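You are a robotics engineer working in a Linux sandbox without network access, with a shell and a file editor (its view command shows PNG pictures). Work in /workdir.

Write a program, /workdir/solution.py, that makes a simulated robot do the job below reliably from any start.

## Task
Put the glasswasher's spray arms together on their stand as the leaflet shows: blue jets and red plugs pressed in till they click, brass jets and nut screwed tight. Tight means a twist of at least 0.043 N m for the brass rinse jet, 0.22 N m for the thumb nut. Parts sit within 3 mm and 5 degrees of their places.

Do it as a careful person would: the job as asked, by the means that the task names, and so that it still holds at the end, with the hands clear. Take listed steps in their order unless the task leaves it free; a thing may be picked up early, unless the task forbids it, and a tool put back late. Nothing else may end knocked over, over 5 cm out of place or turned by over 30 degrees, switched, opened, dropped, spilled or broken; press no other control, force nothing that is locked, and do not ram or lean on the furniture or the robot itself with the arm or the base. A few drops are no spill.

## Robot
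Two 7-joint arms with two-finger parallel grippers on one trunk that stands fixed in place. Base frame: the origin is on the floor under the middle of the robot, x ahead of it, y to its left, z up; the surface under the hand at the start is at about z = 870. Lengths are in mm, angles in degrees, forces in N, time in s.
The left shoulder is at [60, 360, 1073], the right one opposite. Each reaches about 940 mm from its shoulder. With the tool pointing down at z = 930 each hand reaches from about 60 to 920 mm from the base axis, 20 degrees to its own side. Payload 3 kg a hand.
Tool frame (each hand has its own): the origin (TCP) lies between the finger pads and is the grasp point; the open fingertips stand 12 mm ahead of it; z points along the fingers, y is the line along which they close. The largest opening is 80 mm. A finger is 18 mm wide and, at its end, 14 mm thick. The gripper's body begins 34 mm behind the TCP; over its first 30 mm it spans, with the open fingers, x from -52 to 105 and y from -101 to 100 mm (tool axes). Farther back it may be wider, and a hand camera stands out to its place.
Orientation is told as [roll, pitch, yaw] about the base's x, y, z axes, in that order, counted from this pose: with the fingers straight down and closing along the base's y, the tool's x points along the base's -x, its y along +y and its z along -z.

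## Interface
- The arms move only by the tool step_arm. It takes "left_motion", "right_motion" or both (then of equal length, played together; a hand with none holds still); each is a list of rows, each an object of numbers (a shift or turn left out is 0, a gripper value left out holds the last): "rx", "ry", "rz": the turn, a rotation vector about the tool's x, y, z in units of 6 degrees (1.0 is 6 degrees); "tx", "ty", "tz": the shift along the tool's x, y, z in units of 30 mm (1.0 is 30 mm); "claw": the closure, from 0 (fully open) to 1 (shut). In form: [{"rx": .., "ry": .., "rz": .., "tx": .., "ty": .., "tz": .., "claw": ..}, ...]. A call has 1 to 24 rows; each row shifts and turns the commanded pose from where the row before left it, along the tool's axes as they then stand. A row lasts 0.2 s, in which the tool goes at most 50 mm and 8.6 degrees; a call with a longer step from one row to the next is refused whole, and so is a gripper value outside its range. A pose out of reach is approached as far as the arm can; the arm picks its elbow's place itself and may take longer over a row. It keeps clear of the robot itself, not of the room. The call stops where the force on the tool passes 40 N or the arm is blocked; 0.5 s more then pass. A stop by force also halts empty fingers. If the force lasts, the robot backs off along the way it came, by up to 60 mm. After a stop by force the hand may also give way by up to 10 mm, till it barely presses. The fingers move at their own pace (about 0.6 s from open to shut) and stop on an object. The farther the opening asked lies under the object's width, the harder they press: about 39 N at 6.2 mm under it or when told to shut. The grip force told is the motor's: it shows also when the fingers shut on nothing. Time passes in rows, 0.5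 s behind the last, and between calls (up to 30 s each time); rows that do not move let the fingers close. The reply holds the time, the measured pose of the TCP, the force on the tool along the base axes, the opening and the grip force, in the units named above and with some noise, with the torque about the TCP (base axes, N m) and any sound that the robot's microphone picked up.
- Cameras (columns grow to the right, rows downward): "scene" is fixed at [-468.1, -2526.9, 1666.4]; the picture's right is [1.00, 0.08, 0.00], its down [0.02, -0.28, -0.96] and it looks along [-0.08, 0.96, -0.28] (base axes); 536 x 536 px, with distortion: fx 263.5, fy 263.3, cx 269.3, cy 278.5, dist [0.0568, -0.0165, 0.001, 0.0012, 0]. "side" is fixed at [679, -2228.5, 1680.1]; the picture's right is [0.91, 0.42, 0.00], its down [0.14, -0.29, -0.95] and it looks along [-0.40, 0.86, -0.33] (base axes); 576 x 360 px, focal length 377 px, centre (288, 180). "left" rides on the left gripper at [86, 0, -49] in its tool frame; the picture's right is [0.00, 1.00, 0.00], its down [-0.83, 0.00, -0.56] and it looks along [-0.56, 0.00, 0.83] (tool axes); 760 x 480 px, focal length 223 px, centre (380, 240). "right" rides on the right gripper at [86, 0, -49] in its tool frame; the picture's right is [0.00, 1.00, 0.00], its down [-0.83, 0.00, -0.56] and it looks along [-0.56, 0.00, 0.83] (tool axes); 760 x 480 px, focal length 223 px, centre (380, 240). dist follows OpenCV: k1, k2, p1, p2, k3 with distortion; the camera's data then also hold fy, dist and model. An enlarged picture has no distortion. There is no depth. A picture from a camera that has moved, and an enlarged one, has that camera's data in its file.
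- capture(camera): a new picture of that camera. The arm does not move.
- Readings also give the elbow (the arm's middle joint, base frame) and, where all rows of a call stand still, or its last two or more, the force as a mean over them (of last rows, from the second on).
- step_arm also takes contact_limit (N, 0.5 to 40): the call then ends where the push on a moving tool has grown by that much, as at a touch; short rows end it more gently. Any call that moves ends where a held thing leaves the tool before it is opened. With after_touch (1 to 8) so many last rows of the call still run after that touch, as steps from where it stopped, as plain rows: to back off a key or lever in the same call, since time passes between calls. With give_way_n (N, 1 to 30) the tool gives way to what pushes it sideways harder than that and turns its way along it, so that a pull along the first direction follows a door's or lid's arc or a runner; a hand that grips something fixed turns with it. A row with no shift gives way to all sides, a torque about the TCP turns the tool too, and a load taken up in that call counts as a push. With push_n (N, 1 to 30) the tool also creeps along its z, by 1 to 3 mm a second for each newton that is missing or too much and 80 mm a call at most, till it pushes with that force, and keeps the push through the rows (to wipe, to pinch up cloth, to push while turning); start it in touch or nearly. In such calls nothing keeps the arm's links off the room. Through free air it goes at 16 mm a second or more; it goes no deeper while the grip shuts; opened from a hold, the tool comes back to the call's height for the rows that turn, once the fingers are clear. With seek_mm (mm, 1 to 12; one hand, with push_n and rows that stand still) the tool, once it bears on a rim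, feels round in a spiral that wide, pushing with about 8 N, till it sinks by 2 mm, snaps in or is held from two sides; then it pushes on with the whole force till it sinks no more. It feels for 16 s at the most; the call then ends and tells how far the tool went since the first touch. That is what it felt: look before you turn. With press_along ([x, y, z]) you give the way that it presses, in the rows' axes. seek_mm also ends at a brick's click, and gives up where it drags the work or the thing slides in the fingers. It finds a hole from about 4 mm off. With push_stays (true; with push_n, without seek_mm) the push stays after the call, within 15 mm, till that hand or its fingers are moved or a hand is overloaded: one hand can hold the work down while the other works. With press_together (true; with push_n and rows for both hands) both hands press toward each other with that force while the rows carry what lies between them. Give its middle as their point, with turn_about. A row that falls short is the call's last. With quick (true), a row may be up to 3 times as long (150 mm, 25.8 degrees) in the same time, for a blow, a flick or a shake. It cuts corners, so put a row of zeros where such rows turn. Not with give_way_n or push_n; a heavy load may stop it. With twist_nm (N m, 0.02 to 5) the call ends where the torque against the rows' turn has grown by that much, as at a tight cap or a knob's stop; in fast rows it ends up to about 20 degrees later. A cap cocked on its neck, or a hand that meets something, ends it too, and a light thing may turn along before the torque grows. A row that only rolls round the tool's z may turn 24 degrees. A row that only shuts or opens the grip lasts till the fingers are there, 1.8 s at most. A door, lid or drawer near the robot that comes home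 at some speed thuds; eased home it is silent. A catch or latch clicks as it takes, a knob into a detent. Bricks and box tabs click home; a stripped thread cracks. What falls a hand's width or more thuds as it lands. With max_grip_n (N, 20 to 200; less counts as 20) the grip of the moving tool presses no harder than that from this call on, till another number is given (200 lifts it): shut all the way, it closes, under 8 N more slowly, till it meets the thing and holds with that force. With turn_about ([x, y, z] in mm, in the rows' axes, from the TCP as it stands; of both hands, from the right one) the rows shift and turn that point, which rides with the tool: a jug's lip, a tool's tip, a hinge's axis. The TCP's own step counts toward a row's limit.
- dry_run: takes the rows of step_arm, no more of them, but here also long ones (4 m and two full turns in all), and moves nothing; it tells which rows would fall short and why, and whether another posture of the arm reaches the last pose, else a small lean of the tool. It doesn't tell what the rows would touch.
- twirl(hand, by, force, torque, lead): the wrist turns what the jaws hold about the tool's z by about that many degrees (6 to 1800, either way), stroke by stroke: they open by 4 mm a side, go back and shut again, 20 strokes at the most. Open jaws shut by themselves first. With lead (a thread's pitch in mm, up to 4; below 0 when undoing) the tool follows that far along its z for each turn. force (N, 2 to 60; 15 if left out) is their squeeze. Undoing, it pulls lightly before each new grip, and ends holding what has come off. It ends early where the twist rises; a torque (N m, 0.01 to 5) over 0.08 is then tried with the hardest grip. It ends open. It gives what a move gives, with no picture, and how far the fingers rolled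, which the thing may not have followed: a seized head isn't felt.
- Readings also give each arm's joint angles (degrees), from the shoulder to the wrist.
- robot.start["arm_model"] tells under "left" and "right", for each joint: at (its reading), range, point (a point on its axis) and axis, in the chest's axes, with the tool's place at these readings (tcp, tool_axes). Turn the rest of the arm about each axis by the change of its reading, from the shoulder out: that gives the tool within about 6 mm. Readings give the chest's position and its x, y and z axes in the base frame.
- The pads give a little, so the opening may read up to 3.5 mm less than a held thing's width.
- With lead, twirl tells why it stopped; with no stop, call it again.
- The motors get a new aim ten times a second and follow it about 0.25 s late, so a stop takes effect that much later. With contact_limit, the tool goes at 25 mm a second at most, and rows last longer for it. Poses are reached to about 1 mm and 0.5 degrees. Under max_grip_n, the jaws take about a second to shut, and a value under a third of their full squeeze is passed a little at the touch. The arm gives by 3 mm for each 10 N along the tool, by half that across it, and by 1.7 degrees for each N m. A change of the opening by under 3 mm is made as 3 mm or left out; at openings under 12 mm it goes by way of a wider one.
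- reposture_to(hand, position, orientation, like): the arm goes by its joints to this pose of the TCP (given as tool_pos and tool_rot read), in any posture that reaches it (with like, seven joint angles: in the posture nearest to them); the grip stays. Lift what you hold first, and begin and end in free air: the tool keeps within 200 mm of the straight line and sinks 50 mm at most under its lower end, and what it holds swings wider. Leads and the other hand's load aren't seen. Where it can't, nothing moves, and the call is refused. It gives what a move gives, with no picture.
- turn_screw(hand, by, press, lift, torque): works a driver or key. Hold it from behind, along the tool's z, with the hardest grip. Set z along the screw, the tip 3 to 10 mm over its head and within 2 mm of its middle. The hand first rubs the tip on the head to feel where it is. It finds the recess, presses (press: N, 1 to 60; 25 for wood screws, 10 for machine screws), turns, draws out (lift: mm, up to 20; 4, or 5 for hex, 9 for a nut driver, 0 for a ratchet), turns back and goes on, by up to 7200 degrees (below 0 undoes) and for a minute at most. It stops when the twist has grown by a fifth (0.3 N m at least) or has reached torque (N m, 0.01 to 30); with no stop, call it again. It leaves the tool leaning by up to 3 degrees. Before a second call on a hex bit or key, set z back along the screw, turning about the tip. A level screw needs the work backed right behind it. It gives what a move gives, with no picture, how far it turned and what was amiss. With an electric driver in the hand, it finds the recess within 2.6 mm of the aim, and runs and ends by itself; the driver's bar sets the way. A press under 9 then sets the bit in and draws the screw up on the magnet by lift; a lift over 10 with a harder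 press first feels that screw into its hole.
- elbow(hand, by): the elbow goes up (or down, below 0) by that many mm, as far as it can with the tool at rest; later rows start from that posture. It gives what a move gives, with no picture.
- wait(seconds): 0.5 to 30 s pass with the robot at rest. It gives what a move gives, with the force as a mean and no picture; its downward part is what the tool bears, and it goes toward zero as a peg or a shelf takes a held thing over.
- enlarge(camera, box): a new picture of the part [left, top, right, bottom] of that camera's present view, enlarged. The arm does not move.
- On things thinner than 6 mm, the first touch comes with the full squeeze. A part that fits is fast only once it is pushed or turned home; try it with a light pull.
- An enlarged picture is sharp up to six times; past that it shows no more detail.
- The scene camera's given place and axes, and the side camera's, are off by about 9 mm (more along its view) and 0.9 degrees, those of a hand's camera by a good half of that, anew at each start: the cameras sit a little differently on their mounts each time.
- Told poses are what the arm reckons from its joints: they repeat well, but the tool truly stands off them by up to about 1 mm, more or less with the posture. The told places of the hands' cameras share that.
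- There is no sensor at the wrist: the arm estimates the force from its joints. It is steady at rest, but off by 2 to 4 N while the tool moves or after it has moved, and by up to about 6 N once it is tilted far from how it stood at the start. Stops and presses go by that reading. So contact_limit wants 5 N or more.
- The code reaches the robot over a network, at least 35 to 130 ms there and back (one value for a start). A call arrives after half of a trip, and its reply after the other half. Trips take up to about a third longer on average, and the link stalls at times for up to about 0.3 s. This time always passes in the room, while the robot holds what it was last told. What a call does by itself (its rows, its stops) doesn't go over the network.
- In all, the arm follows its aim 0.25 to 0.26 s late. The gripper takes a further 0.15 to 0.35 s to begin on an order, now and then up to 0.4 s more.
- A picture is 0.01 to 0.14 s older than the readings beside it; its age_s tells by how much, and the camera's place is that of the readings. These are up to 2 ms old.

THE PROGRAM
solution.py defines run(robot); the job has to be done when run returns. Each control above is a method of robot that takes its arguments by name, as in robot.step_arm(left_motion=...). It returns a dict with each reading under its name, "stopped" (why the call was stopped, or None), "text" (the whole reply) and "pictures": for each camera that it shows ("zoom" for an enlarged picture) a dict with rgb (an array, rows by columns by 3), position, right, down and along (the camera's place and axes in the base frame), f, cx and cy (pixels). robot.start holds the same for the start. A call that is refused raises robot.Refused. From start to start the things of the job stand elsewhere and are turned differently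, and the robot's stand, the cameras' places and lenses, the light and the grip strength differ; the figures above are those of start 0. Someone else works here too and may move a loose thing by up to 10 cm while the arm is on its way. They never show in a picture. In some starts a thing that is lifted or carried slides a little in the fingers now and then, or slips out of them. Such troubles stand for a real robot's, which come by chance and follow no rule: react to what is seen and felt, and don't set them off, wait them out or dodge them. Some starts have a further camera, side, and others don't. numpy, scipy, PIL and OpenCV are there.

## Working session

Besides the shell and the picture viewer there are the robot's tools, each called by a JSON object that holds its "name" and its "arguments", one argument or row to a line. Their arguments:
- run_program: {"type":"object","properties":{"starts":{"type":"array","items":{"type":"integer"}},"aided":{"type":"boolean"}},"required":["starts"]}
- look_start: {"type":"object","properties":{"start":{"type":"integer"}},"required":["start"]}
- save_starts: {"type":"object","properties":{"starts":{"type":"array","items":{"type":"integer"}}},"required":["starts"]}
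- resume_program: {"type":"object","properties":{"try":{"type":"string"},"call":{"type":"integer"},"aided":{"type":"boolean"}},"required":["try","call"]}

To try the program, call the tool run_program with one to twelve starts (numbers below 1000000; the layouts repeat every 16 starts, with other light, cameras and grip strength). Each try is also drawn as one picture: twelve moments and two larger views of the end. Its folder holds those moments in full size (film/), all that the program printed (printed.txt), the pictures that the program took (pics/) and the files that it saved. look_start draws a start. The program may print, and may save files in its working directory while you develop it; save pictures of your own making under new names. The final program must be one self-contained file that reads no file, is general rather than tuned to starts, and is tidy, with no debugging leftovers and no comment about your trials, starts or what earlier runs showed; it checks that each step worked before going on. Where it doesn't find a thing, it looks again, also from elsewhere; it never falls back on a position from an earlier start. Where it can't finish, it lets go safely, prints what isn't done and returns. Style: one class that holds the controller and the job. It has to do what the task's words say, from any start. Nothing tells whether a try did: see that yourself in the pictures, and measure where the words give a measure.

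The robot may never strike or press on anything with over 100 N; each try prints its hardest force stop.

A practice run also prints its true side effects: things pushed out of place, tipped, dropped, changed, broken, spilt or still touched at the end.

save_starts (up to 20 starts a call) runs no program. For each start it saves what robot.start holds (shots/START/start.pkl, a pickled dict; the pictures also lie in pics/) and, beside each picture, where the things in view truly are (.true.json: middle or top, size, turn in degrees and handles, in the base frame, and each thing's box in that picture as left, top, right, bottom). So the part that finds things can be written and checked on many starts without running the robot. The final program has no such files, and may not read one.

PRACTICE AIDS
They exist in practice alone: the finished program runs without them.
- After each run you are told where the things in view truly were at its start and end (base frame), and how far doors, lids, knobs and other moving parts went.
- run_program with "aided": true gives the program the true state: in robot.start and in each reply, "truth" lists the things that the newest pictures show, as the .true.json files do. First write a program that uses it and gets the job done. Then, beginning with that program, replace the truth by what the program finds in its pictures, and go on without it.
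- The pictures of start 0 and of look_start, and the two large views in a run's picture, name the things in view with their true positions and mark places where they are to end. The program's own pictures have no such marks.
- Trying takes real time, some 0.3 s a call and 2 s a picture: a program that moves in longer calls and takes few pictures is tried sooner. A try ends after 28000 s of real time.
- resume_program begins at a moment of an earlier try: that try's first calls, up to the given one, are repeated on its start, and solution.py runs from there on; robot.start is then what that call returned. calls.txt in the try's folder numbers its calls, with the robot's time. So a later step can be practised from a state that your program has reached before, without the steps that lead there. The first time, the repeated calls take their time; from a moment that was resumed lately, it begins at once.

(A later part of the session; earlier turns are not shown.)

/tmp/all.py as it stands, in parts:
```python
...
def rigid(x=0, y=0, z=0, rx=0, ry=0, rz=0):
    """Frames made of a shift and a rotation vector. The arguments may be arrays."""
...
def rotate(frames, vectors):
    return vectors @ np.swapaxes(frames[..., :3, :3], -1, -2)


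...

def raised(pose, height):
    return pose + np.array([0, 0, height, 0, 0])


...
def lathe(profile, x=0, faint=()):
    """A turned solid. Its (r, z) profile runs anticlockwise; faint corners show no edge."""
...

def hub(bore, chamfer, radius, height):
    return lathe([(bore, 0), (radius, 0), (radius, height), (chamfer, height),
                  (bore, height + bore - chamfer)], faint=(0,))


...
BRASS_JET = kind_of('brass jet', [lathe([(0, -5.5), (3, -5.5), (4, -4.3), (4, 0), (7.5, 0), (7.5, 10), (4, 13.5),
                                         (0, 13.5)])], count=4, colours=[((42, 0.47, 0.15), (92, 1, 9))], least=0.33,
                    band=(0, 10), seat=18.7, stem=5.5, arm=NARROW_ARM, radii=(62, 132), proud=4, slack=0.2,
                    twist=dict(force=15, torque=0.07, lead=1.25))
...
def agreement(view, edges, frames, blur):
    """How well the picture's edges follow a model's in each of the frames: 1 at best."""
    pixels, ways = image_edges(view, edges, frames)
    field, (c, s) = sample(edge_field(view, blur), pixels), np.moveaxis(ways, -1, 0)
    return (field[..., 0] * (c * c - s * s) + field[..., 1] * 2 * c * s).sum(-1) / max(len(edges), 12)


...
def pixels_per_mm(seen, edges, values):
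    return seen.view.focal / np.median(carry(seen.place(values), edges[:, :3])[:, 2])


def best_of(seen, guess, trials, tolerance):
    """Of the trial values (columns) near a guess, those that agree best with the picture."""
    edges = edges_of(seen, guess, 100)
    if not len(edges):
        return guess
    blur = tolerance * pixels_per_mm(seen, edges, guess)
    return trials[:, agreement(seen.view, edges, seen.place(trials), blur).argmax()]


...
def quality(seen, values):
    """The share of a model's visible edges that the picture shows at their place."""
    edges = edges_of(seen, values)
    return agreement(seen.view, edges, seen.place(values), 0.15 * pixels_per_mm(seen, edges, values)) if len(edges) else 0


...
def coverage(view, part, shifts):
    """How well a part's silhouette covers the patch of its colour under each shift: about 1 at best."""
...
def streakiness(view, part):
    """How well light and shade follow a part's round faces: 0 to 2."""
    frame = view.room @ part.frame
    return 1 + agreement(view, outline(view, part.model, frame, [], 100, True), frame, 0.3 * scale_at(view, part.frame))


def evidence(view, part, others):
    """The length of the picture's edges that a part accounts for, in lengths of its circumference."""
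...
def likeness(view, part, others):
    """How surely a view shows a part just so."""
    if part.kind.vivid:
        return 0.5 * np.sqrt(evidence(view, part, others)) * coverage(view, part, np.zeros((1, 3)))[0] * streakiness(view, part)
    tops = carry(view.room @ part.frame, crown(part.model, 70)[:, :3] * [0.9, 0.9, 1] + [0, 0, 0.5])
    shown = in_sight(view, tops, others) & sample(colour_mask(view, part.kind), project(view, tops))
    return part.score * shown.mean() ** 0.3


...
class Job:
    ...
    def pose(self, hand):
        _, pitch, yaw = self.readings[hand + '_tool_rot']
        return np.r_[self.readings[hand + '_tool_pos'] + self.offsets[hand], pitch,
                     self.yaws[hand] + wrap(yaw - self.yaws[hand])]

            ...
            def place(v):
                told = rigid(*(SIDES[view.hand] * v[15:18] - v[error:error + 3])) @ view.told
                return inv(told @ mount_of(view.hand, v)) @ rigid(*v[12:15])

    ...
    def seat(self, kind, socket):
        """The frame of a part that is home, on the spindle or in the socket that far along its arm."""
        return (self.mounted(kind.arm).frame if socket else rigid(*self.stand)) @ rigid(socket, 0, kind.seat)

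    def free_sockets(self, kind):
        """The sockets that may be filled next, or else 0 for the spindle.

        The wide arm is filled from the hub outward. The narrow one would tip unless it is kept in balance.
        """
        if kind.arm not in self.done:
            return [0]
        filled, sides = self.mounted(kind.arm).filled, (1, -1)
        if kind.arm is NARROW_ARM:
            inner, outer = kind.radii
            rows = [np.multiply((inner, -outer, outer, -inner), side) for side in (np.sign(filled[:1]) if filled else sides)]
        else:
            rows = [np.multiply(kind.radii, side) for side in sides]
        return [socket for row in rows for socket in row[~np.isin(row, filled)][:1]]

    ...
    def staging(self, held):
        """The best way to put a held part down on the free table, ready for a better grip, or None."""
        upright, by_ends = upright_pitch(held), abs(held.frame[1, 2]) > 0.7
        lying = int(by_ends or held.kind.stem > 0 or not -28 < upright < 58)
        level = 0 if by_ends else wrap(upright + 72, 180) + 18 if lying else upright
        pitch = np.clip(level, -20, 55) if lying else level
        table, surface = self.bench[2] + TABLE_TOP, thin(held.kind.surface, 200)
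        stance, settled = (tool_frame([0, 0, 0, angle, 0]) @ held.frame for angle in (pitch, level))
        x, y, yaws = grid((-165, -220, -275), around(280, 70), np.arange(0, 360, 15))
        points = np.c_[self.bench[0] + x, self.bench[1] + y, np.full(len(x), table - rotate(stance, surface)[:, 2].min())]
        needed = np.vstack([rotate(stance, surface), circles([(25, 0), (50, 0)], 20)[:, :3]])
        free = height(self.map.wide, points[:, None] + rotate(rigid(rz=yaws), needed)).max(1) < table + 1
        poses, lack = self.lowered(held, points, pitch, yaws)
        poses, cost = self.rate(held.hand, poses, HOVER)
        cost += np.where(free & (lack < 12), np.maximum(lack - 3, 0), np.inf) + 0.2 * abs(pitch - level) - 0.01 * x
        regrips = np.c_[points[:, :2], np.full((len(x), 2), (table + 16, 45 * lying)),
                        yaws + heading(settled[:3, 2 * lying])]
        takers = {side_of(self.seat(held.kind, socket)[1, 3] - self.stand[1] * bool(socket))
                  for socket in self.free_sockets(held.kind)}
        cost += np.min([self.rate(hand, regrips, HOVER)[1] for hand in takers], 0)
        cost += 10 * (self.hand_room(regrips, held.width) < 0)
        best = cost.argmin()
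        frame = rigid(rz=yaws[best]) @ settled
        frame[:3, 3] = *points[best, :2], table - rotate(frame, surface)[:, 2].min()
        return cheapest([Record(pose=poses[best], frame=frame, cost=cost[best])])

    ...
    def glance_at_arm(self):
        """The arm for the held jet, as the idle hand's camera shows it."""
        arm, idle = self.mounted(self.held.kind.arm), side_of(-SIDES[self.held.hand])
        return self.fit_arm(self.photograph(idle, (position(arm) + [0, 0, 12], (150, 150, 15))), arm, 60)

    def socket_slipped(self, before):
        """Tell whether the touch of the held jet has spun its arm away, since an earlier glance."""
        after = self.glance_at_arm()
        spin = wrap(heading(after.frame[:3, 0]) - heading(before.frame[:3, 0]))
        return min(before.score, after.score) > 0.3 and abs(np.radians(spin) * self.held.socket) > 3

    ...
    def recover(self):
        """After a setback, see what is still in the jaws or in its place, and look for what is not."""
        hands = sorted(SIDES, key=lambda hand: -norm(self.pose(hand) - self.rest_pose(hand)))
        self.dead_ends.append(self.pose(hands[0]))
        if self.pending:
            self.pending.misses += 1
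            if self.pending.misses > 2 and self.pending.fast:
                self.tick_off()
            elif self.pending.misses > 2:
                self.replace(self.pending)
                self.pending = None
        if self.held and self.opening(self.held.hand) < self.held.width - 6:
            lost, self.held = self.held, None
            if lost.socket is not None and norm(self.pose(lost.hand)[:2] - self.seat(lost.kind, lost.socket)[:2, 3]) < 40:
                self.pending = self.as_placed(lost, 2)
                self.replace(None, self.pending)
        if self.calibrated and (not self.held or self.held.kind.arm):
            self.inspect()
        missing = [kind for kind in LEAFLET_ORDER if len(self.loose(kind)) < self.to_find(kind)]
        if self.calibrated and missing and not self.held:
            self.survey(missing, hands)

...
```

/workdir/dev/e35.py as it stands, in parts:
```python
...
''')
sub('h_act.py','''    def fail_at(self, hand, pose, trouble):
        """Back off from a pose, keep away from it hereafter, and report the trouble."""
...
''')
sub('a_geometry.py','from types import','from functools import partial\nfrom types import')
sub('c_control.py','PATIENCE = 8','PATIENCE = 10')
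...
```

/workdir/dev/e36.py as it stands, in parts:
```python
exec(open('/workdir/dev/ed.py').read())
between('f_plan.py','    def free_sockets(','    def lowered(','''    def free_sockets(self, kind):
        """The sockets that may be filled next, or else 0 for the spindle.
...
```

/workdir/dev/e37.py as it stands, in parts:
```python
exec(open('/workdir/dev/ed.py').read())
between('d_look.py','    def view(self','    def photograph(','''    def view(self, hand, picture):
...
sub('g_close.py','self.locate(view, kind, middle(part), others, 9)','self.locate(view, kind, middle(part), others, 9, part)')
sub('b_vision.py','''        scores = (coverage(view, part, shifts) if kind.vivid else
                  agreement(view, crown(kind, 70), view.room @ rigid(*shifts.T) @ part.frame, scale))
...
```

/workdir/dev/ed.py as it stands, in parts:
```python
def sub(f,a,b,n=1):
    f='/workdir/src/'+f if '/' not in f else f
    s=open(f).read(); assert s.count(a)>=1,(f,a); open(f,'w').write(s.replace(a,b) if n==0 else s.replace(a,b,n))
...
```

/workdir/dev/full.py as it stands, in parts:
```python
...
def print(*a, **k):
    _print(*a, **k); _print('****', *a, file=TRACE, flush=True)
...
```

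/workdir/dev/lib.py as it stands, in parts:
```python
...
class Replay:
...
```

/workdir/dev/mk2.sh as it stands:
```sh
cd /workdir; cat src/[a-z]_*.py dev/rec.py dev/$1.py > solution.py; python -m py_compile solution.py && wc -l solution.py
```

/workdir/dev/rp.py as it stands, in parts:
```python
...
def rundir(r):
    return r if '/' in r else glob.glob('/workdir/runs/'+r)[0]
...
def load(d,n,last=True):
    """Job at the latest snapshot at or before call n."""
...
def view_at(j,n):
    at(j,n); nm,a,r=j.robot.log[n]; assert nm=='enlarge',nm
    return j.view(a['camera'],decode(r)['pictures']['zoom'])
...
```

```bash
cd /workdir && cat > /tmp/e.py <<'EOF'
exec(open('/workdir/dev/ed.py').read())
sub('b_vision.py', """    return agreement(seen.view, edges, seen.place(values), 0.15 * pixels_per_mm(seen, edges, values)) if len(edges) else 0
""", """    if not len(edges):
        return 0
    return agreement(seen.view, edges, seen.place(values), 0.15 * pixels_per_mm(seen, edges, values))
""")
sub('b_vision.py', """        return 0.5 * np.sqrt(evidence(view, part, others)) * coverage(view, part, np.zeros((1, 3)))[0] * streakiness(view, part)
""", """        covered = coverage(view, part, np.zeros((1, 3)))[0]
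        return 0.5 * np.sqrt(evidence(view, part, others)) * covered * streakiness(view, part)
""")
sub('f_plan.py', """            rows = [np.multiply((inner, -outer, outer, -inner), side) for side in (np.sign(filled[:1]) if filled else sides)]
""", """            sides = np.sign(filled[:1]) if filled else sides
            rows = [np.multiply((inner, -outer, outer, -inner), side) for side in sides]
""")
sub('f_plan.py', """        points = np.c_[self.bench[0] + x, self.bench[1] + y, np.full(len(x), table - rotate(stance, surface)[:, 2].min())]
""", """        points = np.c_[self.bench[:2] + np.c_[x, y], np.full(len(x), table - rotate(stance, surface)[:, 2].min())]
""")
sub('h_act.py', """            if lost.socket is not None and norm(self.pose(lost.hand)[:2] - self.seat(lost.kind, lost.socket)[:2, 3]) < 40:
""", """            hand = self.pose(lost.hand)[:2]
            if lost.socket is not None and norm(hand - self.seat(lost.kind, lost.socket)[:2, 3]) < 40:
""")
sub('h_act.py', """            hand = self.pose(lost.hand)[:2]
            if lost.socket is not None and norm(hand -""", """            spot = self.pose(lost.hand)[:2]
            if lost.socket is not None and norm(spot -""")
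sub('a_geometry.py', """def raised(pose, height):
    return pose + np.array([0, 0, height, 0, 0])""", """def raised(pose, lift):
    return pose + np.array([0, 0, lift, 0, 0])""")
sub('a_geometry.py', """def hub(bore, chamfer, radius, height):
    return lathe([(bore, 0), (radius, 0), (radius, height), (chamfer, height),
                  (bore, height + bore - chamfer)], faint=(0,))""", """def hub(bore, chamfer, radius, top):
    return lathe([(bore, 0), (radius, 0), (radius, top), (chamfer, top), (bore, top + bore - chamfer)], faint=(0,))""")
EOF
python /tmp/e.py; cat src/[a-z]_*.py > /tmp/all.py; python dev/lint.py; awk 'length>120{print FILENAME":"FNR": "length}' src/*.py; cat dev/rec.py; sed -n 1,80p dev/lib.py; cat dev/u28.py
```

```text
unused method __init__
unused global run


import pickle, time, traceback
np.set_printoptions(precision=2, suppress=True, linewidth=170)
class Recorder:
    def __init__(s, robot):
        s.r = robot; s.start = robot.start; s.Refused = robot.Refused; s.f = open('log.pkl', 'wb'); s.n = 0; s.put('start', {}, robot.start)
    def put(s, name, args, reply):
        r = {k: v for k, v in reply.items() if k != 'pictures'}
        if name in ('start', 'enlarge', 'capture'):
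            r['pictures'] = {c: {**p, 'rgb': cv2.imencode('.png', p['rgb'], [cv2.IMWRITE_PNG_COMPRESSION, 1])[1]} for c, p in reply['pictures'].items() if c in ('left', 'right', 'zoom')}
        pickle.dump((name, args, r), s.f); s.f.flush()
    def __getattr__(s, name):
        def call(**k):
            s.n += 1
            try: o = getattr(s.r, name)(**k)
            except s.Refused as e:
                s.put('refused', k, {'text': str(e)}); raise
            s.put(name, k, o); return o
        return call
import sys,pickle,glob,time,json
sys.path.insert(0,'/workdir/dev')
_src=''.join(open(f).read() for f in sorted(glob.glob('/workdir/src/[a-z]_*.py')))
open('/workdir/dev/_all.py','w').write(_src)
exec(compile(_src,'/workdir/dev/_all.py','exec'))
np.set_printoptions(precision=2, suppress=True, linewidth=170)
def tile(ims,cols,sc=1,name='/workdir/my/v.png',flip=True):
    ims=[cv2.resize(np.ascontiguousarray(i[::-1,::-1] if flip else i),None,fx=sc,fy=sc,interpolation=cv2.INTER_AREA) for i in ims]
    while len(ims)%cols: ims.append(0*ims[0])
    cv2.imwrite(name,np.vstack([np.hstack(ims[i:i+cols]) for i in range(0,len(ims),cols)]))
def dots(im,uv,col=(0,255,255),r=10):
    for a in uv:
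        if abs(a).max()<5000: cv2.circle(im,tuple(np.round(a*16).astype(int)),r,col,-1,cv2.LINE_AA,4)
    return im
def bgr(view): return np.ascontiguousarray(np.clip((view.soft/16)**2,0,255).astype(np.uint8)[:,:,::-1])
def overlay(seen,values,im=None,col=(0,255,255),r=10):
    im=bgr(seen.view) if im is None else im; e=edges_of(seen,values)
    return dots(im,image_edges(seen.view,e,seen.place(values))[0],col,r) if len(e) else im
def readlog(d):
    out=[]
    with open(d+'/log.pkl','rb') as f:
        while True:
            try: out.append(pickle.load(f))
            except EOFError: return out
def decode(r):
    r=dict(r)
    if 'pictures' in r: r['pictures']={c:{**p,'rgb':cv2.imdecode(p['rgb'],1)} for c,p in r['pictures'].items()}
    return r
class EndOfLog(Exception): pass
class Replay:
    class Refused(Exception): pass
    def __init__(s,d): s.log=readlog(d); s.start=decode(s.log[0][2]); s.n=0
    def __getattr__(s,name):
        def call(**k):
            s.n+=1
            if s.n>=len(s.log): raise EndOfLog('end')
            nm,a,r=s.log[s.n]
            if nm=='refused': raise s.Refused(r['text'])
            if nm!=name: raise EndOfLog(f'diverged at {s.n}: {nm} vs {name}')
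            return decode(r)
        return call
exec(open('/workdir/dev/rp.py').read())
import re
ims=[]
for run in sys.argv[1:]:
    tr=open(rundir(run)+'/trace.txt').read()
    for m in re.finditer(r'\[(\d+) \d+s\]   follow\n\[(\d+) \d+s\]   seat \[[^\]]*\] t(\S+) h(\S+) s(\S+)',tr):
        n=int(m[2]); j=load(run,n-1); v=view_at(j,n); arm=j.mounted(NARROW_ARM); h=float(m[4]); row=[]
        for off in (0,2,-2,5,-5,20,-20,37,-37):
            arm.frame=rigid(*position(arm),rz=h+off); SHOTS.clear()
            t0=track; S=[]
            def track(*a,**k):
                o=t0(*a,**k); S.append(o); return o
            try: j.look_at_arm(v,arm,8)
            except RuntimeError: pass
            track=t0
            row.append(f'{off}:{wrap(heading(S[0].frame[:3,0])-h):.1f}/{S[0].score:.2f}')
            if off==0: ims.append(draw(v,v.room,S[0],j.scenery(v,arm)))
        print(run,n,' '.join(row))
tile(ims[:6],2)
```

```bash
cd /workdir && export OMP_NUM_THREADS=1 && cat > /tmp/t.py <<'EOF'
exec(open('/workdir/dev/rp.py').read())
rp=Replay(rundir('028_start18'))
for i,(nm,a,r) in enumerate(rp.log):
    if nm=='enlarge': print(i,a,end='; ')
print()
print(open(rundir('028_start18')+'/trace.txt').read()[:2500])
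EOF
python /tmp/t.py
```

```text
1 {'camera': 'right', 'box': [254, 183, 512, 345]}; 2 {'camera': 'left', 'box': [0, 251, 242, 403]}; 3 {'camera': 'left', 'box': [0, 266, 223, 407]}; 6 {'camera': 'right', 'box': [256, 190, 528, 362]}; 7 {'camera': 'left', 'box': [0, 251, 243, 404]}; 8 {'camera': 'left', 'box': [0, 266, 224, 407]}; 11 {'camera': 'left', 'box': [0, 251, 242, 404]}; 12 {'camera': 'left', 'box': [0, 266, 224, 407]}; 15 {'camera': 'left', 'box': [0, 251, 242, 404]}; 16 {'camera': 'left', 'box': [0, 266, 224, 407]}; 22 {'camera': 'right', 'box': [493, 235, 760, 403]}; 23 {'camera': 'right', 'box': [508, 260, 723, 396]}; 27 {'camera': 'right', 'box': [493, 235, 760, 403]}; 28 {'camera': 'right', 'box': [508, 260, 723, 396]}; 31 {'camera': 'right', 'box': [493, 235, 760, 403]}; 32 {'camera': 'right', 'box': [509, 260, 723, 396]}; 
[1 893s]   seat [0.2, -62.4, 111.1] t0.2 h89.9 s0.66
hover 2 left 699 h89.9 0.1/0.3/0.58 -0.5/1.0/0.45 -0.5/1.0/0.45 -0.5/1.0/0.45 -0.5/0.9/0.46 -0.5/0.9/0.46
hover 3 left 758 h89.9 0.2/0.0/0.59 -0.4/0.5/0.46 -0.4/0.5/0.46 -0.4/0.5/0.46 -0.4/0.6/0.45 -0.4/0.5/0.46
[6 896s]   seat [0.7, -132.3, 110.8] t0.2 h90.1 s0.60
outer 7 left 696 h90.1 -0.0/0.0/0.55 -0.0/0.0/0.55 -0.0/0.0/0.55 -0.0/0.0/0.55 -0.0/0.0/0.55 -0.0/0.0/0.55
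outer 8 left 756 h90.1 -0.0/0.2/0.58 -0.0/0.2/0.58 -0.0/0.2/0.58 -0.0/0.2/0.58 -0.0/0.2/0.58 -0.0/0.2/0.58
low 11 left 699 h90.1 -0.0/0.0/0.55 -0.0/0.0/0.54 -0.0/0.0/0.54 -0.0/0.0/0.54 -0.0/0.0/0.54 -0.0/0.0/0.54
low 12 left 756 h90.1 -0.1/0.2/0.55 -0.1/0.2/0.55 -0.1/0.2/0.55 -0.1/0.2/0.55 -0.1/0.2/0.55 -0.1/0.2/0.55
across 15 left 699 h90.1 -0.0/0.1/0.54 -0.0/0.1/0.54 -0.0/0.1/0.54 -0.1/0.1/0.54 -0.1/0.1/0.54 -0.0/0.1/0.54
across 16 left 756 h90.1 -0.1/0.2/0.56 -0.1/0.2/0.56 -0.1/0.2/0.56 -0.1/0.2/0.56 -0.1/0.2/0.56 -0.1/0.2/0.56
low 22 right 634 h90.1 -0.1/0.6/0.57 -0.1/0.6/0.57 -0.1/0.6/0.57 -0.1/0.6/0.57 -0.1/0.6/0.57 -0.1/0.6/0.57
low 23 right 786 h90.1 -0.1/0.3/0.61 -0.1/0.2/0.62 -0.1/0.2/0.62 -0.1/0.2/0.62 -0.1/0.3/0.60 -0.1/0.3/0.59
low inner 27 right 634 h90.1 -0.0/0.5/0.55 0.1/0.4/0.55 -0.0/0.5/0.55 0.1/0.4/0.54 -0.0/0.4/0.55 -0.0/0.4/0.55
low inner 28 right 786 h90.1 -0.0/0.3/0.59 -0.0/0.3/0.59 -0.0/0.3/0.59 -0.0/0.3/0.59 -0.0/0.3/0.59 -0.0/0.3/0.59
across 31 right 634 h90.1 0.3/0.9/0.40 0.3/0.9/0.40 0.3/0.9/0.40 -0.2/0.7/0.45 0.3/0.9/0.40 0.3/0.8/0.40
across 32 right 786 h90.1 0.2/0.6/0.45 0.2/0.6/0.45 0.2/0.6/0.45 0.2/0.6/0.45 0.2/0.6/0.45 0.2/0.6/0.45
**** time 925.1 real 96 calls 32
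```

```bash
cd /workdir && export OMP_NUM_THREADS=1 && cat > /tmp/t.py <<'EOF'
exec(open('/workdir/dev/rp.py').read())
j=load('023_start18',499); print(j.held and j.held.kind.name, j.held and j.held.hand)
rp=Replay(rundir('028_start18')); j.robot.log=rp.log
j.held=j.held or Record(kind=BRASS_JET,hand='right'); j.held.hand='right'; j.held.socket=-132
seq=iter([7,11,11,15])
j.photograph=lambda hand,*r: view_at(j,next(seq))
g=j.glance_at_arm(); print(bool(g), g.score, j.socket_slipped(g))
g=j.glance_at_arm(); g.frame=g.frame@rigid(rz=2); print(j.socket_slipped(g))
EOF
python /tmp/t.py; sh dev/mk2.sh full; df -h /workdir | tail -1
```

```text
brass jet right
True 0.5505049252770435 False
True
1883 solution.py
/dev/vda        252G  9.2G   72G  12% /
```

{"name": "run_program", "arguments": {
  "starts": [32,33,34,35,36,37,38,39]
}}

```text
start 32: the program ran to its end; ended at 1769 s after 748 calls; force stops 0; side effects: none; picture: runs/029_start32/film.png
truly, at the start (base frame, mm): thrust ring middle [710.0, -100.0, 891.0], turned -90.0 degrees; wide wash arm middle [846.0, 256.0, 889.0], turned -82.0 degrees; spacer sleeve middle [710.0, -165.0, 889.0], turned -90.0 degrees; narrow rinse arm middle [840.0, -155.0, 887.0], turned -90.0 degrees; spindle washer middle [710.0, -225.0, 888.0], turned -90.0 degrees; push-in jet middle [643.0, 241.0, 885.0], turned 26.0 degrees; push-in jet middle [633.0, 287.0, 885.0], turned 180.0 degrees; push-in jet middle [758.0, 161.0, 885.0], turned -103.0 degrees; push-in jet middle [640.0, 184.0, 885.0], turned 179.0 degrees; push-in jet middle [608.0, 220.0, 879.0], turned -159.0 degrees; push-in jet middle [794.0, 54.0, 885.0], turned 173.0 degrees; flush plug middle [715.0, 325.0, 889.0], turned -90.0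 degrees; flush plug middle [770.0, 325.0, 889.0], turned -90.0 degrees; brass rinse jet middle [863.0, 14.0, 885.0], turned -146.0 degrees; brass rinse jet middle [929.0, -193.0, 877.0], turned -35.0 degrees; brass rinse jet middle [622.0, -242.0, 885.0], turned -81.0 degrees
truly, at the end (base frame, mm): thrust ring middle [705.0, 25.0, 922.0], turned -77.0 degrees; wide wash arm middle [705.0, 25.0, 937.0], turned -90.0 degrees; spacer sleeve middle [705.0, 24.0, 959.0], turned -80.0 degrees; narrow rinse arm middle [705.0, 24.0, 979.0], turned -1.0 degrees; spindle washer middle [705.0, 25.0, 989.0], turned -70.0 degrees; push-in jet middle [705.0, -21.0, 953.0], turned -77.0 degrees; push-in jet middle [705.0, 71.0, 953.0], turned 87.0 degrees; push-in jet middle [706.0, 131.0, 953.0], turned 22.0 degrees; push-in jet middle [706.0, 101.0, 953.0], turned 71.0 degrees; push-in jet middle [704.0, -81.0, 953.0], turned -153.0 degrees; push-in jet middle [705.0, -51.0, 953.0], turned -132.0 degrees; flush plug middle [704.0, -112.0, 951.0], turned -127.0 degrees; flush plug middle [706.0, 162.0, 951.0], turned -109.0 degrees; brass rinse jet middle [573.0, 26.0, 993.0], turned -165.0 degrees; brass rinse jet middle [643.0, 25.0, 993.0], turned -125.0 degrees; brass rinse jet middle [767.0, 23.0, 993.0], turned -75.0 degrees
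Setback: the brass jet lies otherwise than it seemed.
Setback: the narrow arm spun away under the brass jet.
The spray arms are assembled.
time 1769.1 real 4031 calls 748

start 33: the program ran to its end; ended at 1739 s after 722 calls; force stops 0; side effects: none; picture: runs/029_start33/film.png
truly, at the start (base frame, mm): thrust ring middle [660.0, -200.0, 891.0], turned -90.0 degrees; wide wash arm middle [790.0, 105.0, 889.0], turned -90.0 degrees; spacer sleeve middle [660.0, -265.0, 889.0], turned -90.0 degrees; narrow rinse arm middle [790.0, -255.0, 887.0], turned -90.0 degrees; spindle washer middle [660.0, -325.0, 888.0], turned -90.0 degrees; push-in jet middle [597.0, 82.0, 886.0], turned -64.0 degrees; push-in jet middle [687.0, 166.0, 885.0], turned 169.0 degrees; push-in jet middle [667.0, 23.0, 885.0], turned -166.0 degrees; push-in jet middle [603.0, 141.0, 885.0], turned -179.0 degrees; push-in jet middle [582.0, 217.0, 885.0], turned -173.0 degrees; push-in jet middle [716.0, 28.0, 885.0], turned -122.0 degrees; flush plug middle [665.0, 225.0, 889.0], turned -90.0 degrees; flush plug middle [720.0, 225.0, 889.0], turned -90.0 degrees; brass rinse jet middle [848.0, -272.0, 877.0], turned 104.0 degrees; brass rinse jet middle [739.0, -216.0, 885.0], turned 99.0 degrees; brass rinse jet middle [543.0, -223.0, 878.0], turned -175.0 degrees
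truly, at the end (base frame, mm): thrust ring middle [655.0, -75.0, 922.0], turned -77.0 degrees; wide wash arm middle [655.0, -75.0, 937.0], turned -90.0 degrees; spacer sleeve middle [655.0, -76.0, 959.0], turned -122.0 degrees; narrow rinse arm middle [655.0, -75.0, 979.0], turned -179.0 degrees; spindle washer middle [655.0, -75.0, 989.0], turned -80.0 degrees; push-in jet middle [655.0, 1.0, 953.0], turned 86.0 degrees; push-in jet middle [655.0, -181.0, 953.0], turned -78.0 degrees; push-in jet middle [655.0, -151.0, 953.0], turned -109.0 degrees; push-in jet middle [655.0, 31.0, 953.0], turned 71.0 degrees; push-in jet middle [655.0, -29.0, 953.0], turned 60.0 degrees; push-in jet middle [655.0, -121.0, 953.0], turned -63.0 degrees; flush plug middle [655.0, 62.0, 951.0], turned -111.0 degrees; flush plug middle [655.0, -212.0, 951.0], turned -101.0 degrees; brass rinse jet middle [523.0, -77.0, 993.0], turned 152.0 degrees; brass rinse jet middle [717.0, -75.0, 993.0], turned 61.0 degrees; brass rinse jet middle [787.0, -74.0, 993.0], turned -165.0 degrees
Setback: the brass jet is not where it was.
The spray arms are assembled.
time 1738.9 real 4019 calls 722

start 34: the program ran to its end; ended at 1914 s after 790 calls; force stops 0; side effects: none; picture: runs/029_start34/film.png
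truly, at the start (base frame, mm): thrust ring middle [660.0, -150.0, 891.0], turned -90.0 degrees; wide wash arm middle [790.0, 155.0, 889.0], turned -90.0 degrees; spacer sleeve middle [644.0, -207.0, 889.0], turned -23.0 degrees; narrow rinse arm middle [790.0, -205.0, 887.0], turned -90.0 degrees; spindle washer middle [660.0, -275.0, 888.0], turned -90.0 degrees; push-in jet middle [627.0, 264.0, 885.0], turned 174.0 degrees; push-in jet middle [695.0, 200.0, 885.0], turned -161.0 degrees; push-in jet middle [697.0, 100.0, 885.0], turned 56.0 degrees; push-in jet middle [620.0, 133.0, 885.0], turned 111.0 degrees; push-in jet middle [579.0, 160.0, 885.0], turned -76.0 degrees; push-in jet middle [744.0, -17.0, 885.0], turned -121.0 degrees; flush plug middle [665.0, 275.0, 889.0], turned -90.0 degrees; flush plug middle [720.0, 275.0, 889.0], turned -90.0 degrees; brass rinse jet middle [750.0, -259.0, 885.0], turned 162.0 degrees; brass rinse jet middle [738.0, -159.0, 885.0], turned 30.0 degrees; brass rinse jet middle [720.0, -270.0, 891.0], turned -90.0 degrees
truly, at the end (base frame, mm): thrust ring middle [655.0, -25.0, 922.0], turned -58.0 degrees; wide wash arm middle [655.0, -25.0, 937.0], turned -90.0 degrees; spacer sleeve middle [655.0, -26.0, 959.0], turned -34.0 degrees; narrow rinse arm middle [655.0, -25.0, 979.0], turned -179.0 degrees; spindle washer middle [655.0, -25.0, 989.0], turned -70.0 degrees; push-in jet middle [655.0, 21.0, 953.0], turned 102.0 degrees; push-in jet middle [654.0, 81.0, 953.0], turned 132.0 degrees; push-in jet middle [656.0, -101.0, 953.0], turned 172.0 degrees; push-in jet middle [656.0, -131.0, 953.0], turned -78.0 degrees; push-in jet middle [656.0, -71.0, 953.0], turned -93.0 degrees; push-in jet middle [655.0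, 51.0, 953.0], turned -75.0 degrees; flush plug middle [654.0, 112.0, 951.0], turned -103.0 degrees; flush plug middle [656.0, -162.0, 951.0], turned -136.0 degrees; brass rinse jet middle [717.0, -24.0, 993.0], turned 103.0 degrees; brass rinse jet middle [523.0, -27.0, 993.0], turned -154.0 degrees; brass rinse jet middle [593.0, -26.0, 993.0], turned -158.0 degrees
Setback: the blue jet is not where it was.
Setback: the left hand did not get through: stopped in row 7 (left hand): the held thing left the tool; the commanded pose is now the measured one.
Setback: the blue jet is not where it was.
Setback: the brass jet does not show in its place.
The spray arms are assembled.
time 1913.9 real 4504 calls 790

start 35: the program ran to its end; ended at 1989 s after 814 calls; force stops 0; side effects: none; picture: runs/029_start35/film.png
truly, at the start (base frame, mm): thrust ring middle [710.0, -200.0, 891.0], turned -90.0 degrees; wide wash arm middle [832.0, 61.0, 889.0], turned 90.0 degrees; spacer sleeve middle [727.0, -253.0, 889.0], turned 178.0 degrees; narrow rinse arm middle [840.0, -255.0, 887.0], turned -90.0 degrees; spindle washer middle [710.0, -325.0, 888.0], turned -90.0 degrees; push-in jet middle [657.0, 130.0, 885.0], turned -166.0 degrees; push-in jet middle [660.0, 60.0, 886.0], turned -101.0 degrees; push-in jet middle [715.0, 90.0, 891.0], turned -90.0 degrees; push-in jet middle [618.0, 61.0, 886.0], turned 142.0 degrees; push-in jet middle [623.0, 245.0, 885.0], turned 163.0 degrees; push-in jet middle [747.0, 16.0, 885.0], turned -128.0 degrees; flush plug middle [715.0, 225.0, 889.0], turned -90.0 degrees; flush plug middle [770.0, 225.0, 889.0], turned -90.0 degrees; brass rinse jet middle [770.0, -240.0, 891.0], turned -90.0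 degrees; brass rinse jet middle [881.0, -274.0, 885.0], turned 96.0 degrees; brass rinse jet middle [882.0, -322.0, 885.0], turned 87.0 degrees
truly, at the end (base frame, mm): thrust ring middle [705.0, -75.0, 922.0], turned -108.0 degrees; wide wash arm middle [705.0, -75.0, 937.0], turned 90.0 degrees; spacer sleeve middle [705.0, -76.0, 959.0], turned -136.0 degrees; narrow rinse arm middle [705.0, -75.0, 979.0], turned -179.0 degrees; spindle washer middle [706.0, -75.0, 989.0], turned -81.0 degrees; push-in jet middle [705.0, 1.0, 953.0], turned 121.0 degrees; push-in jet middle [706.0, -181.0, 953.0], turned -164.0 degrees; push-in jet middle [705.0, -121.0, 953.0], turned -25.0 degrees; push-in jet middle [705.0, 31.0, 953.0], turned 16.0 degrees; push-in jet middle [705.0, -29.0, 953.0], turned 81.0 degrees; push-in jet middle [706.0, -151.0, 953.0], turned -134.0 degrees; flush plug middle [706.0, -212.0, 951.0], turned 3.0 degrees; flush plug middle [705.0, 62.0, 951.0], turned -117.0 degrees; brass rinse jet middle [767.0, -74.0, 993.0], turned -147.0 degrees; brass rinse jet middle [643.0, -75.0, 993.0], turned 9.0 degrees; brass rinse jet middle [573.0, -76.0, 993.0], turned 156.0 degrees
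Setback: the left hand was stopped: stopped in row 3 (left hand): the held thing left the tool; the commanded pose is now the measured one.
Setback: the brass jet is not home.
Setback: the right hand did not get through: stopped in row 17 (right hand): the held thing left the tool; the commanded pose is now the measured one.
Setback: the thumb nut is not where it was.
The spray arms are assembled.
time 1989.1 real 4575 calls 814

start 36: the program ran to its end; ended at 1697 s after 725 calls; force stops 0; side effects: none; picture: runs/029_start36/film.png
truly, at the start (base frame, mm): thrust ring middle [710.0, -150.0, 891.0], turned -90.0 degrees; wide wash arm middle [840.0, 155.0, 889.0], turned -90.0 degrees; spacer sleeve middle [710.0, -215.0, 889.0], turned -90.0 degrees; narrow rinse arm middle [840.0, -205.0, 887.0], turned -90.0 degrees; spindle washer middle [710.0, -275.0, 888.0], turned -90.0 degrees; push-in jet middle [621.0, 166.0, 885.0], turned 105.0 degrees; push-in jet middle [650.0, 188.0, 886.0], turned 157.0 degrees; push-in jet middle [724.0, 68.0, 885.0], turned -111.0 degrees; push-in jet middle [685.0, 174.0, 885.0], turned 143.0 degrees; push-in jet middle [714.0, 332.0, 885.0], turned 137.0 degrees; push-in jet middle [791.0, 69.0, 885.0], turned 139.0 degrees; flush plug middle [715.0, 275.0, 889.0], turned -90.0 degrees; flush plug middle [770.0, 275.0, 889.0], turned -90.0 degrees; brass rinse jet middle [781.0, -160.0, 886.0], turned 24.0 degrees; brass rinse jet middle [908.0, -188.0, 877.0], turned -13.0 degrees; brass rinse jet middle [665.0, -254.0, 885.0], turned 0.0 degrees
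truly, at the end (base frame, mm): thrust ring middle [705.0, -24.0, 922.0], turned -80.0 degrees; wide wash arm middle [705.0, -24.0, 937.0], turned -91.0 degrees; spacer sleeve middle [705.0, -26.0, 959.0], turned -121.0 degrees; narrow rinse arm middle [705.0, -24.0, 979.0], turned -179.0 degrees; spindle washer middle [705.0, -25.0, 989.0], turned -80.0 degrees; push-in jet middle [704.0, -130.0, 953.0], turned -109.0 degrees; push-in jet middle [707.0, 82.0, 953.0], turned 154.0 degrees; push-in jet middle [705.0, -70.0, 953.0], turned -133.0 degrees; push-in jet middle [706.0, 22.0, 953.0], turned 29.0 degrees; push-in jet middle [706.0, 52.0, 953.0], turned 109.0 degrees; push-in jet middle [704.0, -100.0, 953.0], turned -159.0 degrees; flush plug middle [707.0, 113.0, 951.0], turned -135.0 degrees; flush plug middle [703.0, -161.0, 951.0], turned -93.0 degrees; brass rinse jet middle [767.0, -23.0, 993.0], turned 87.0 degrees; brass rinse jet middle [643.0, -25.0, 993.0], turned -27.0 degrees; brass rinse jet middle [837.0, -22.0, 993.0], turned 149.0 degrees
Setback: the red plug has shifted between the fingers.
Setback: the narrow arm spun away under the brass jet.
The spray arms are assembled.
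time 1697.2 real 3954 calls 725

start 37: the program ran to its end; ended at 1732 s after 691 calls; force stops 0; side effects: none; picture: runs/029_start37/film.png
truly, at the start (base frame, mm): thrust ring middle [710.0, -100.0, 891.0], turned -90.0 degrees; wide wash arm middle [840.0, 205.0, 889.0], turned -90.0 degrees; spacer sleeve middle [710.0, -165.0, 889.0], turned -90.0 degrees; narrow rinse arm middle [846.0, -180.0, 887.0], turned -94.0 degrees; spindle washer middle [710.0, -225.0, 888.0], turned -90.0 degrees; push-in jet middle [668.0, 215.0, 885.0], turned 62.0 degrees; push-in jet middle [659.0, 164.0, 885.0], turned -99.0 degrees; push-in jet middle [794.0, 123.0, 885.0], turned 57.0 degrees; push-in jet middle [649.0, 280.0, 885.0], turned -169.0 degrees; push-in jet middle [673.0, 127.0, 885.0], turned -88.0 degrees; push-in jet middle [753.0, 114.0, 885.0], turned 81.0 degrees; flush plug middle [715.0, 325.0, 889.0], turned -90.0 degrees; flush plug middle [770.0, 325.0, 889.0], turned -90.0 degrees; brass rinse jet middle [797.0, -195.0, 885.0], turned 114.0 degrees; brass rinse jet middle [841.0, 25.0, 885.0], turned 52.0 degrees; brass rinse jet middle [641.0, -177.0, 885.0], turned 172.0 degrees
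truly, at the end (base frame, mm): thrust ring middle [705.0, 25.0, 922.0], turned -76.0 degrees; wide wash arm middle [705.0, 25.0, 937.0], turned -89.0 degrees; spacer sleeve middle [705.0, 25.0, 959.0], turned -73.0 degrees; narrow rinse arm middle [705.0, 24.0, 979.0], turned -1.0 degrees; spindle washer middle [705.0, 25.0, 989.0], turned -70.0 degrees; push-in jet middle [707.0, -81.0, 953.0], turned -88.0 degrees; push-in jet middle [706.0, -21.0, 953.0], turned -112.0 degrees; push-in jet middle [703.0, 131.0, 953.0], turned 156.0 degrees; push-in jet middle [704.0, 101.0, 953.0], turned 67.0 degrees; push-in jet middle [706.0, -51.0, 953.0], turned -116.0 degrees; push-in jet middle [704.0, 71.0, 953.0], turned 157.0 degrees; flush plug middle [703.0, 162.0, 951.0], turned -118.0 degrees; flush plug middle [708.0, -112.0, 951.0], turned -127.0 degrees; brass rinse jet middle [767.0, 23.0, 993.0], turned -36.0 degrees; brass rinse jet middle [643.0, 25.0, 993.0], turned 125.0 degrees; brass rinse jet middle [837.0, 22.0, 993.0], turned -106.0 degrees
The spray arms are assembled.
time 1732.0 real 4159 calls 691

start 38: the program ran to its end; ended at 1661 s after 705 calls; force stops 0; side effects: none; picture: runs/029_start38/film.png
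truly, at the start (base frame, mm): thrust ring middle [610.0, 0.0, 891.0], turned -90.0 degrees; wide wash arm middle [740.0, 305.0, 889.0], turned -90.0 degrees; spacer sleeve middle [617.0, -71.0, 889.0], turned -163.0 degrees; narrow rinse arm middle [740.0, -55.0, 887.0], turned -90.0 degrees; spindle washer middle [610.0, -125.0, 888.0], turned -90.0 degrees; push-in jet middle [556.0, 398.0, 885.0], turned -178.0 degrees; push-in jet middle [520.0, 263.0, 886.0], turned 84.0 degrees; push-in jet middle [695.0, 208.0, 885.0], turned -174.0 degrees; push-in jet middle [563.0, 228.0, 885.0], turned -169.0 degrees; push-in jet middle [551.0, 280.0, 885.0], turned 155.0 degrees; push-in jet middle [670.0, 290.0, 891.0], turned -90.0 degrees; flush plug middle [615.0, 425.0, 889.0], turned -90.0 degrees; flush plug middle [670.0, 425.0, 889.0], turned -90.0 degrees; brass rinse jet middle [650.0, -3.0, 885.0], turned -152.0 degrees; brass rinse jet middle [811.0, -72.0, 877.0], turned 59.0 degrees; brass rinse jet middle [648.0, -129.0, 885.0], turned 102.0 degrees
truly, at the end (base frame, mm): thrust ring middle [605.0, 124.0, 922.0], turned -83.0 degrees; wide wash arm middle [605.0, 124.0, 937.0], turned -90.0 degrees; spacer sleeve middle [606.0, 125.0, 959.0], turned -151.0 degrees; narrow rinse arm middle [605.0, 125.0, 979.0], turned -1.0 degrees; spindle washer middle [606.0, 125.0, 989.0], turned -20.0 degrees; push-in jet middle [605.0, 170.0, 953.0], turned 132.0 degrees; push-in jet middle [605.0, 200.0, 953.0], turned 101.0 degrees; push-in jet middle [606.0, 48.0, 953.0], turned -128.0 degrees; push-in jet middle [606.0, 18.0, 953.0], turned -89.0 degrees; push-in jet middle [605.0, 230.0, 953.0], turned 104.0 degrees; push-in jet middle [606.0, 78.0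, 953.0], turned -127.0 degrees; flush plug middle [606.0, -13.0, 951.0], turned -141.0 degrees; flush plug middle [604.0, 261.0, 951.0], turned -126.0 degrees; brass rinse jet middle [737.0, 123.0, 993.0], turned -54.0 degrees; brass rinse jet middle [543.0, 126.0, 993.0], turned -124.0 degrees; brass rinse jet middle [473.0, 128.0, 993.0], turned -126.0 degrees
Setback: the brass jet is not where it was.
Setback: the brass jet does not show in its place.
The spray arms are assembled.
time 1661.3 real 3951 calls 705

start 39: the program ran to its end; ended at 1827 s after 847 calls; force stops 0; side effects: none; picture: runs/029_start39/film.png
truly, at the start (base frame, mm): thrust ring middle [660.0, -250.0, 891.0], turned -90.0 degrees; wide wash arm middle [803.0, 78.0, 889.0], turned -88.0 degrees; spacer sleeve middle [733.0, -236.0, 889.0], turned 0.0 degrees; narrow rinse arm middle [790.0, -305.0, 887.0], turned -90.0 degrees; spindle washer middle [660.0, -375.0, 888.0], turned -90.0 degrees; push-in jet middle [600.0, 128.0, 886.0], turned 166.0 degrees; push-in jet middle [600.0, -20.0, 885.0], turned -173.0 degrees; push-in jet middle [744.0, -28.0, 886.0], turned -20.0 degrees; push-in jet middle [675.0, 230.0, 885.0], turned -28.0 degrees; push-in jet middle [610.0, 176.0, 885.0], turned 172.0 degrees; push-in jet middle [659.0, 11.0, 886.0], turned -135.0 degrees; flush plug middle [665.0, 175.0, 889.0], turned -90.0 degrees; flush plug middle [720.0, 175.0, 889.0], turned -90.0 degrees; brass rinse jet middle [870.0, -303.0, 877.0], turned 179.0 degrees; brass rinse jet middle [690.0, -313.0, 887.0], turned -180.0 degrees; brass rinse jet middle [592.0, -306.0, 885.0], turned 57.0 degrees
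truly, at the end (base frame, mm): thrust ring middle [655.0, -125.0, 922.0], turned -64.0 degrees; wide wash arm middle [655.0, -125.0, 937.0], turned -91.0 degrees; spacer sleeve middle [655.0, -126.0, 959.0], turned 2.0 degrees; narrow rinse arm middle [655.0, -126.0, 979.0], turned -180.0 degrees; spindle washer middle [655.0, -126.0, 989.0], turned -80.0 degrees; push-in jet middle [655.0, -49.0, 953.0], turned 144.0 degrees; push-in jet middle [654.0, -201.0, 953.0], turned -89.0 degrees; push-in jet middle [654.0, -231.0, 953.0], turned -41.0 degrees; push-in jet middle [656.0, -19.0, 953.0], turned 50.0 degrees; push-in jet middle [655.0, -79.0, 953.0], turned 59.0 degrees; push-in jet middle [654.0, -171.0, 953.0], turned -156.0 degrees; flush plug middle [656.0, 12.0, 951.0], turned -105.0 degrees; flush plug middle [653.0, -262.0, 951.0], turned -85.0 degrees; brass rinse jet middle [787.0, -125.0, 993.0], turned 58.0 degrees; brass rinse jet middle [717.0, -126.0, 993.0], turned 35.0 degrees; brass rinse jet middle [523.0, -126.0, 993.0], turned 160.0 degrees
Setback: the brass jet does not show in its place.
Setback: the arms do not stay as they are turned.
The spray arms are assembled.
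time 1826.5 real 4323 calls 847
```

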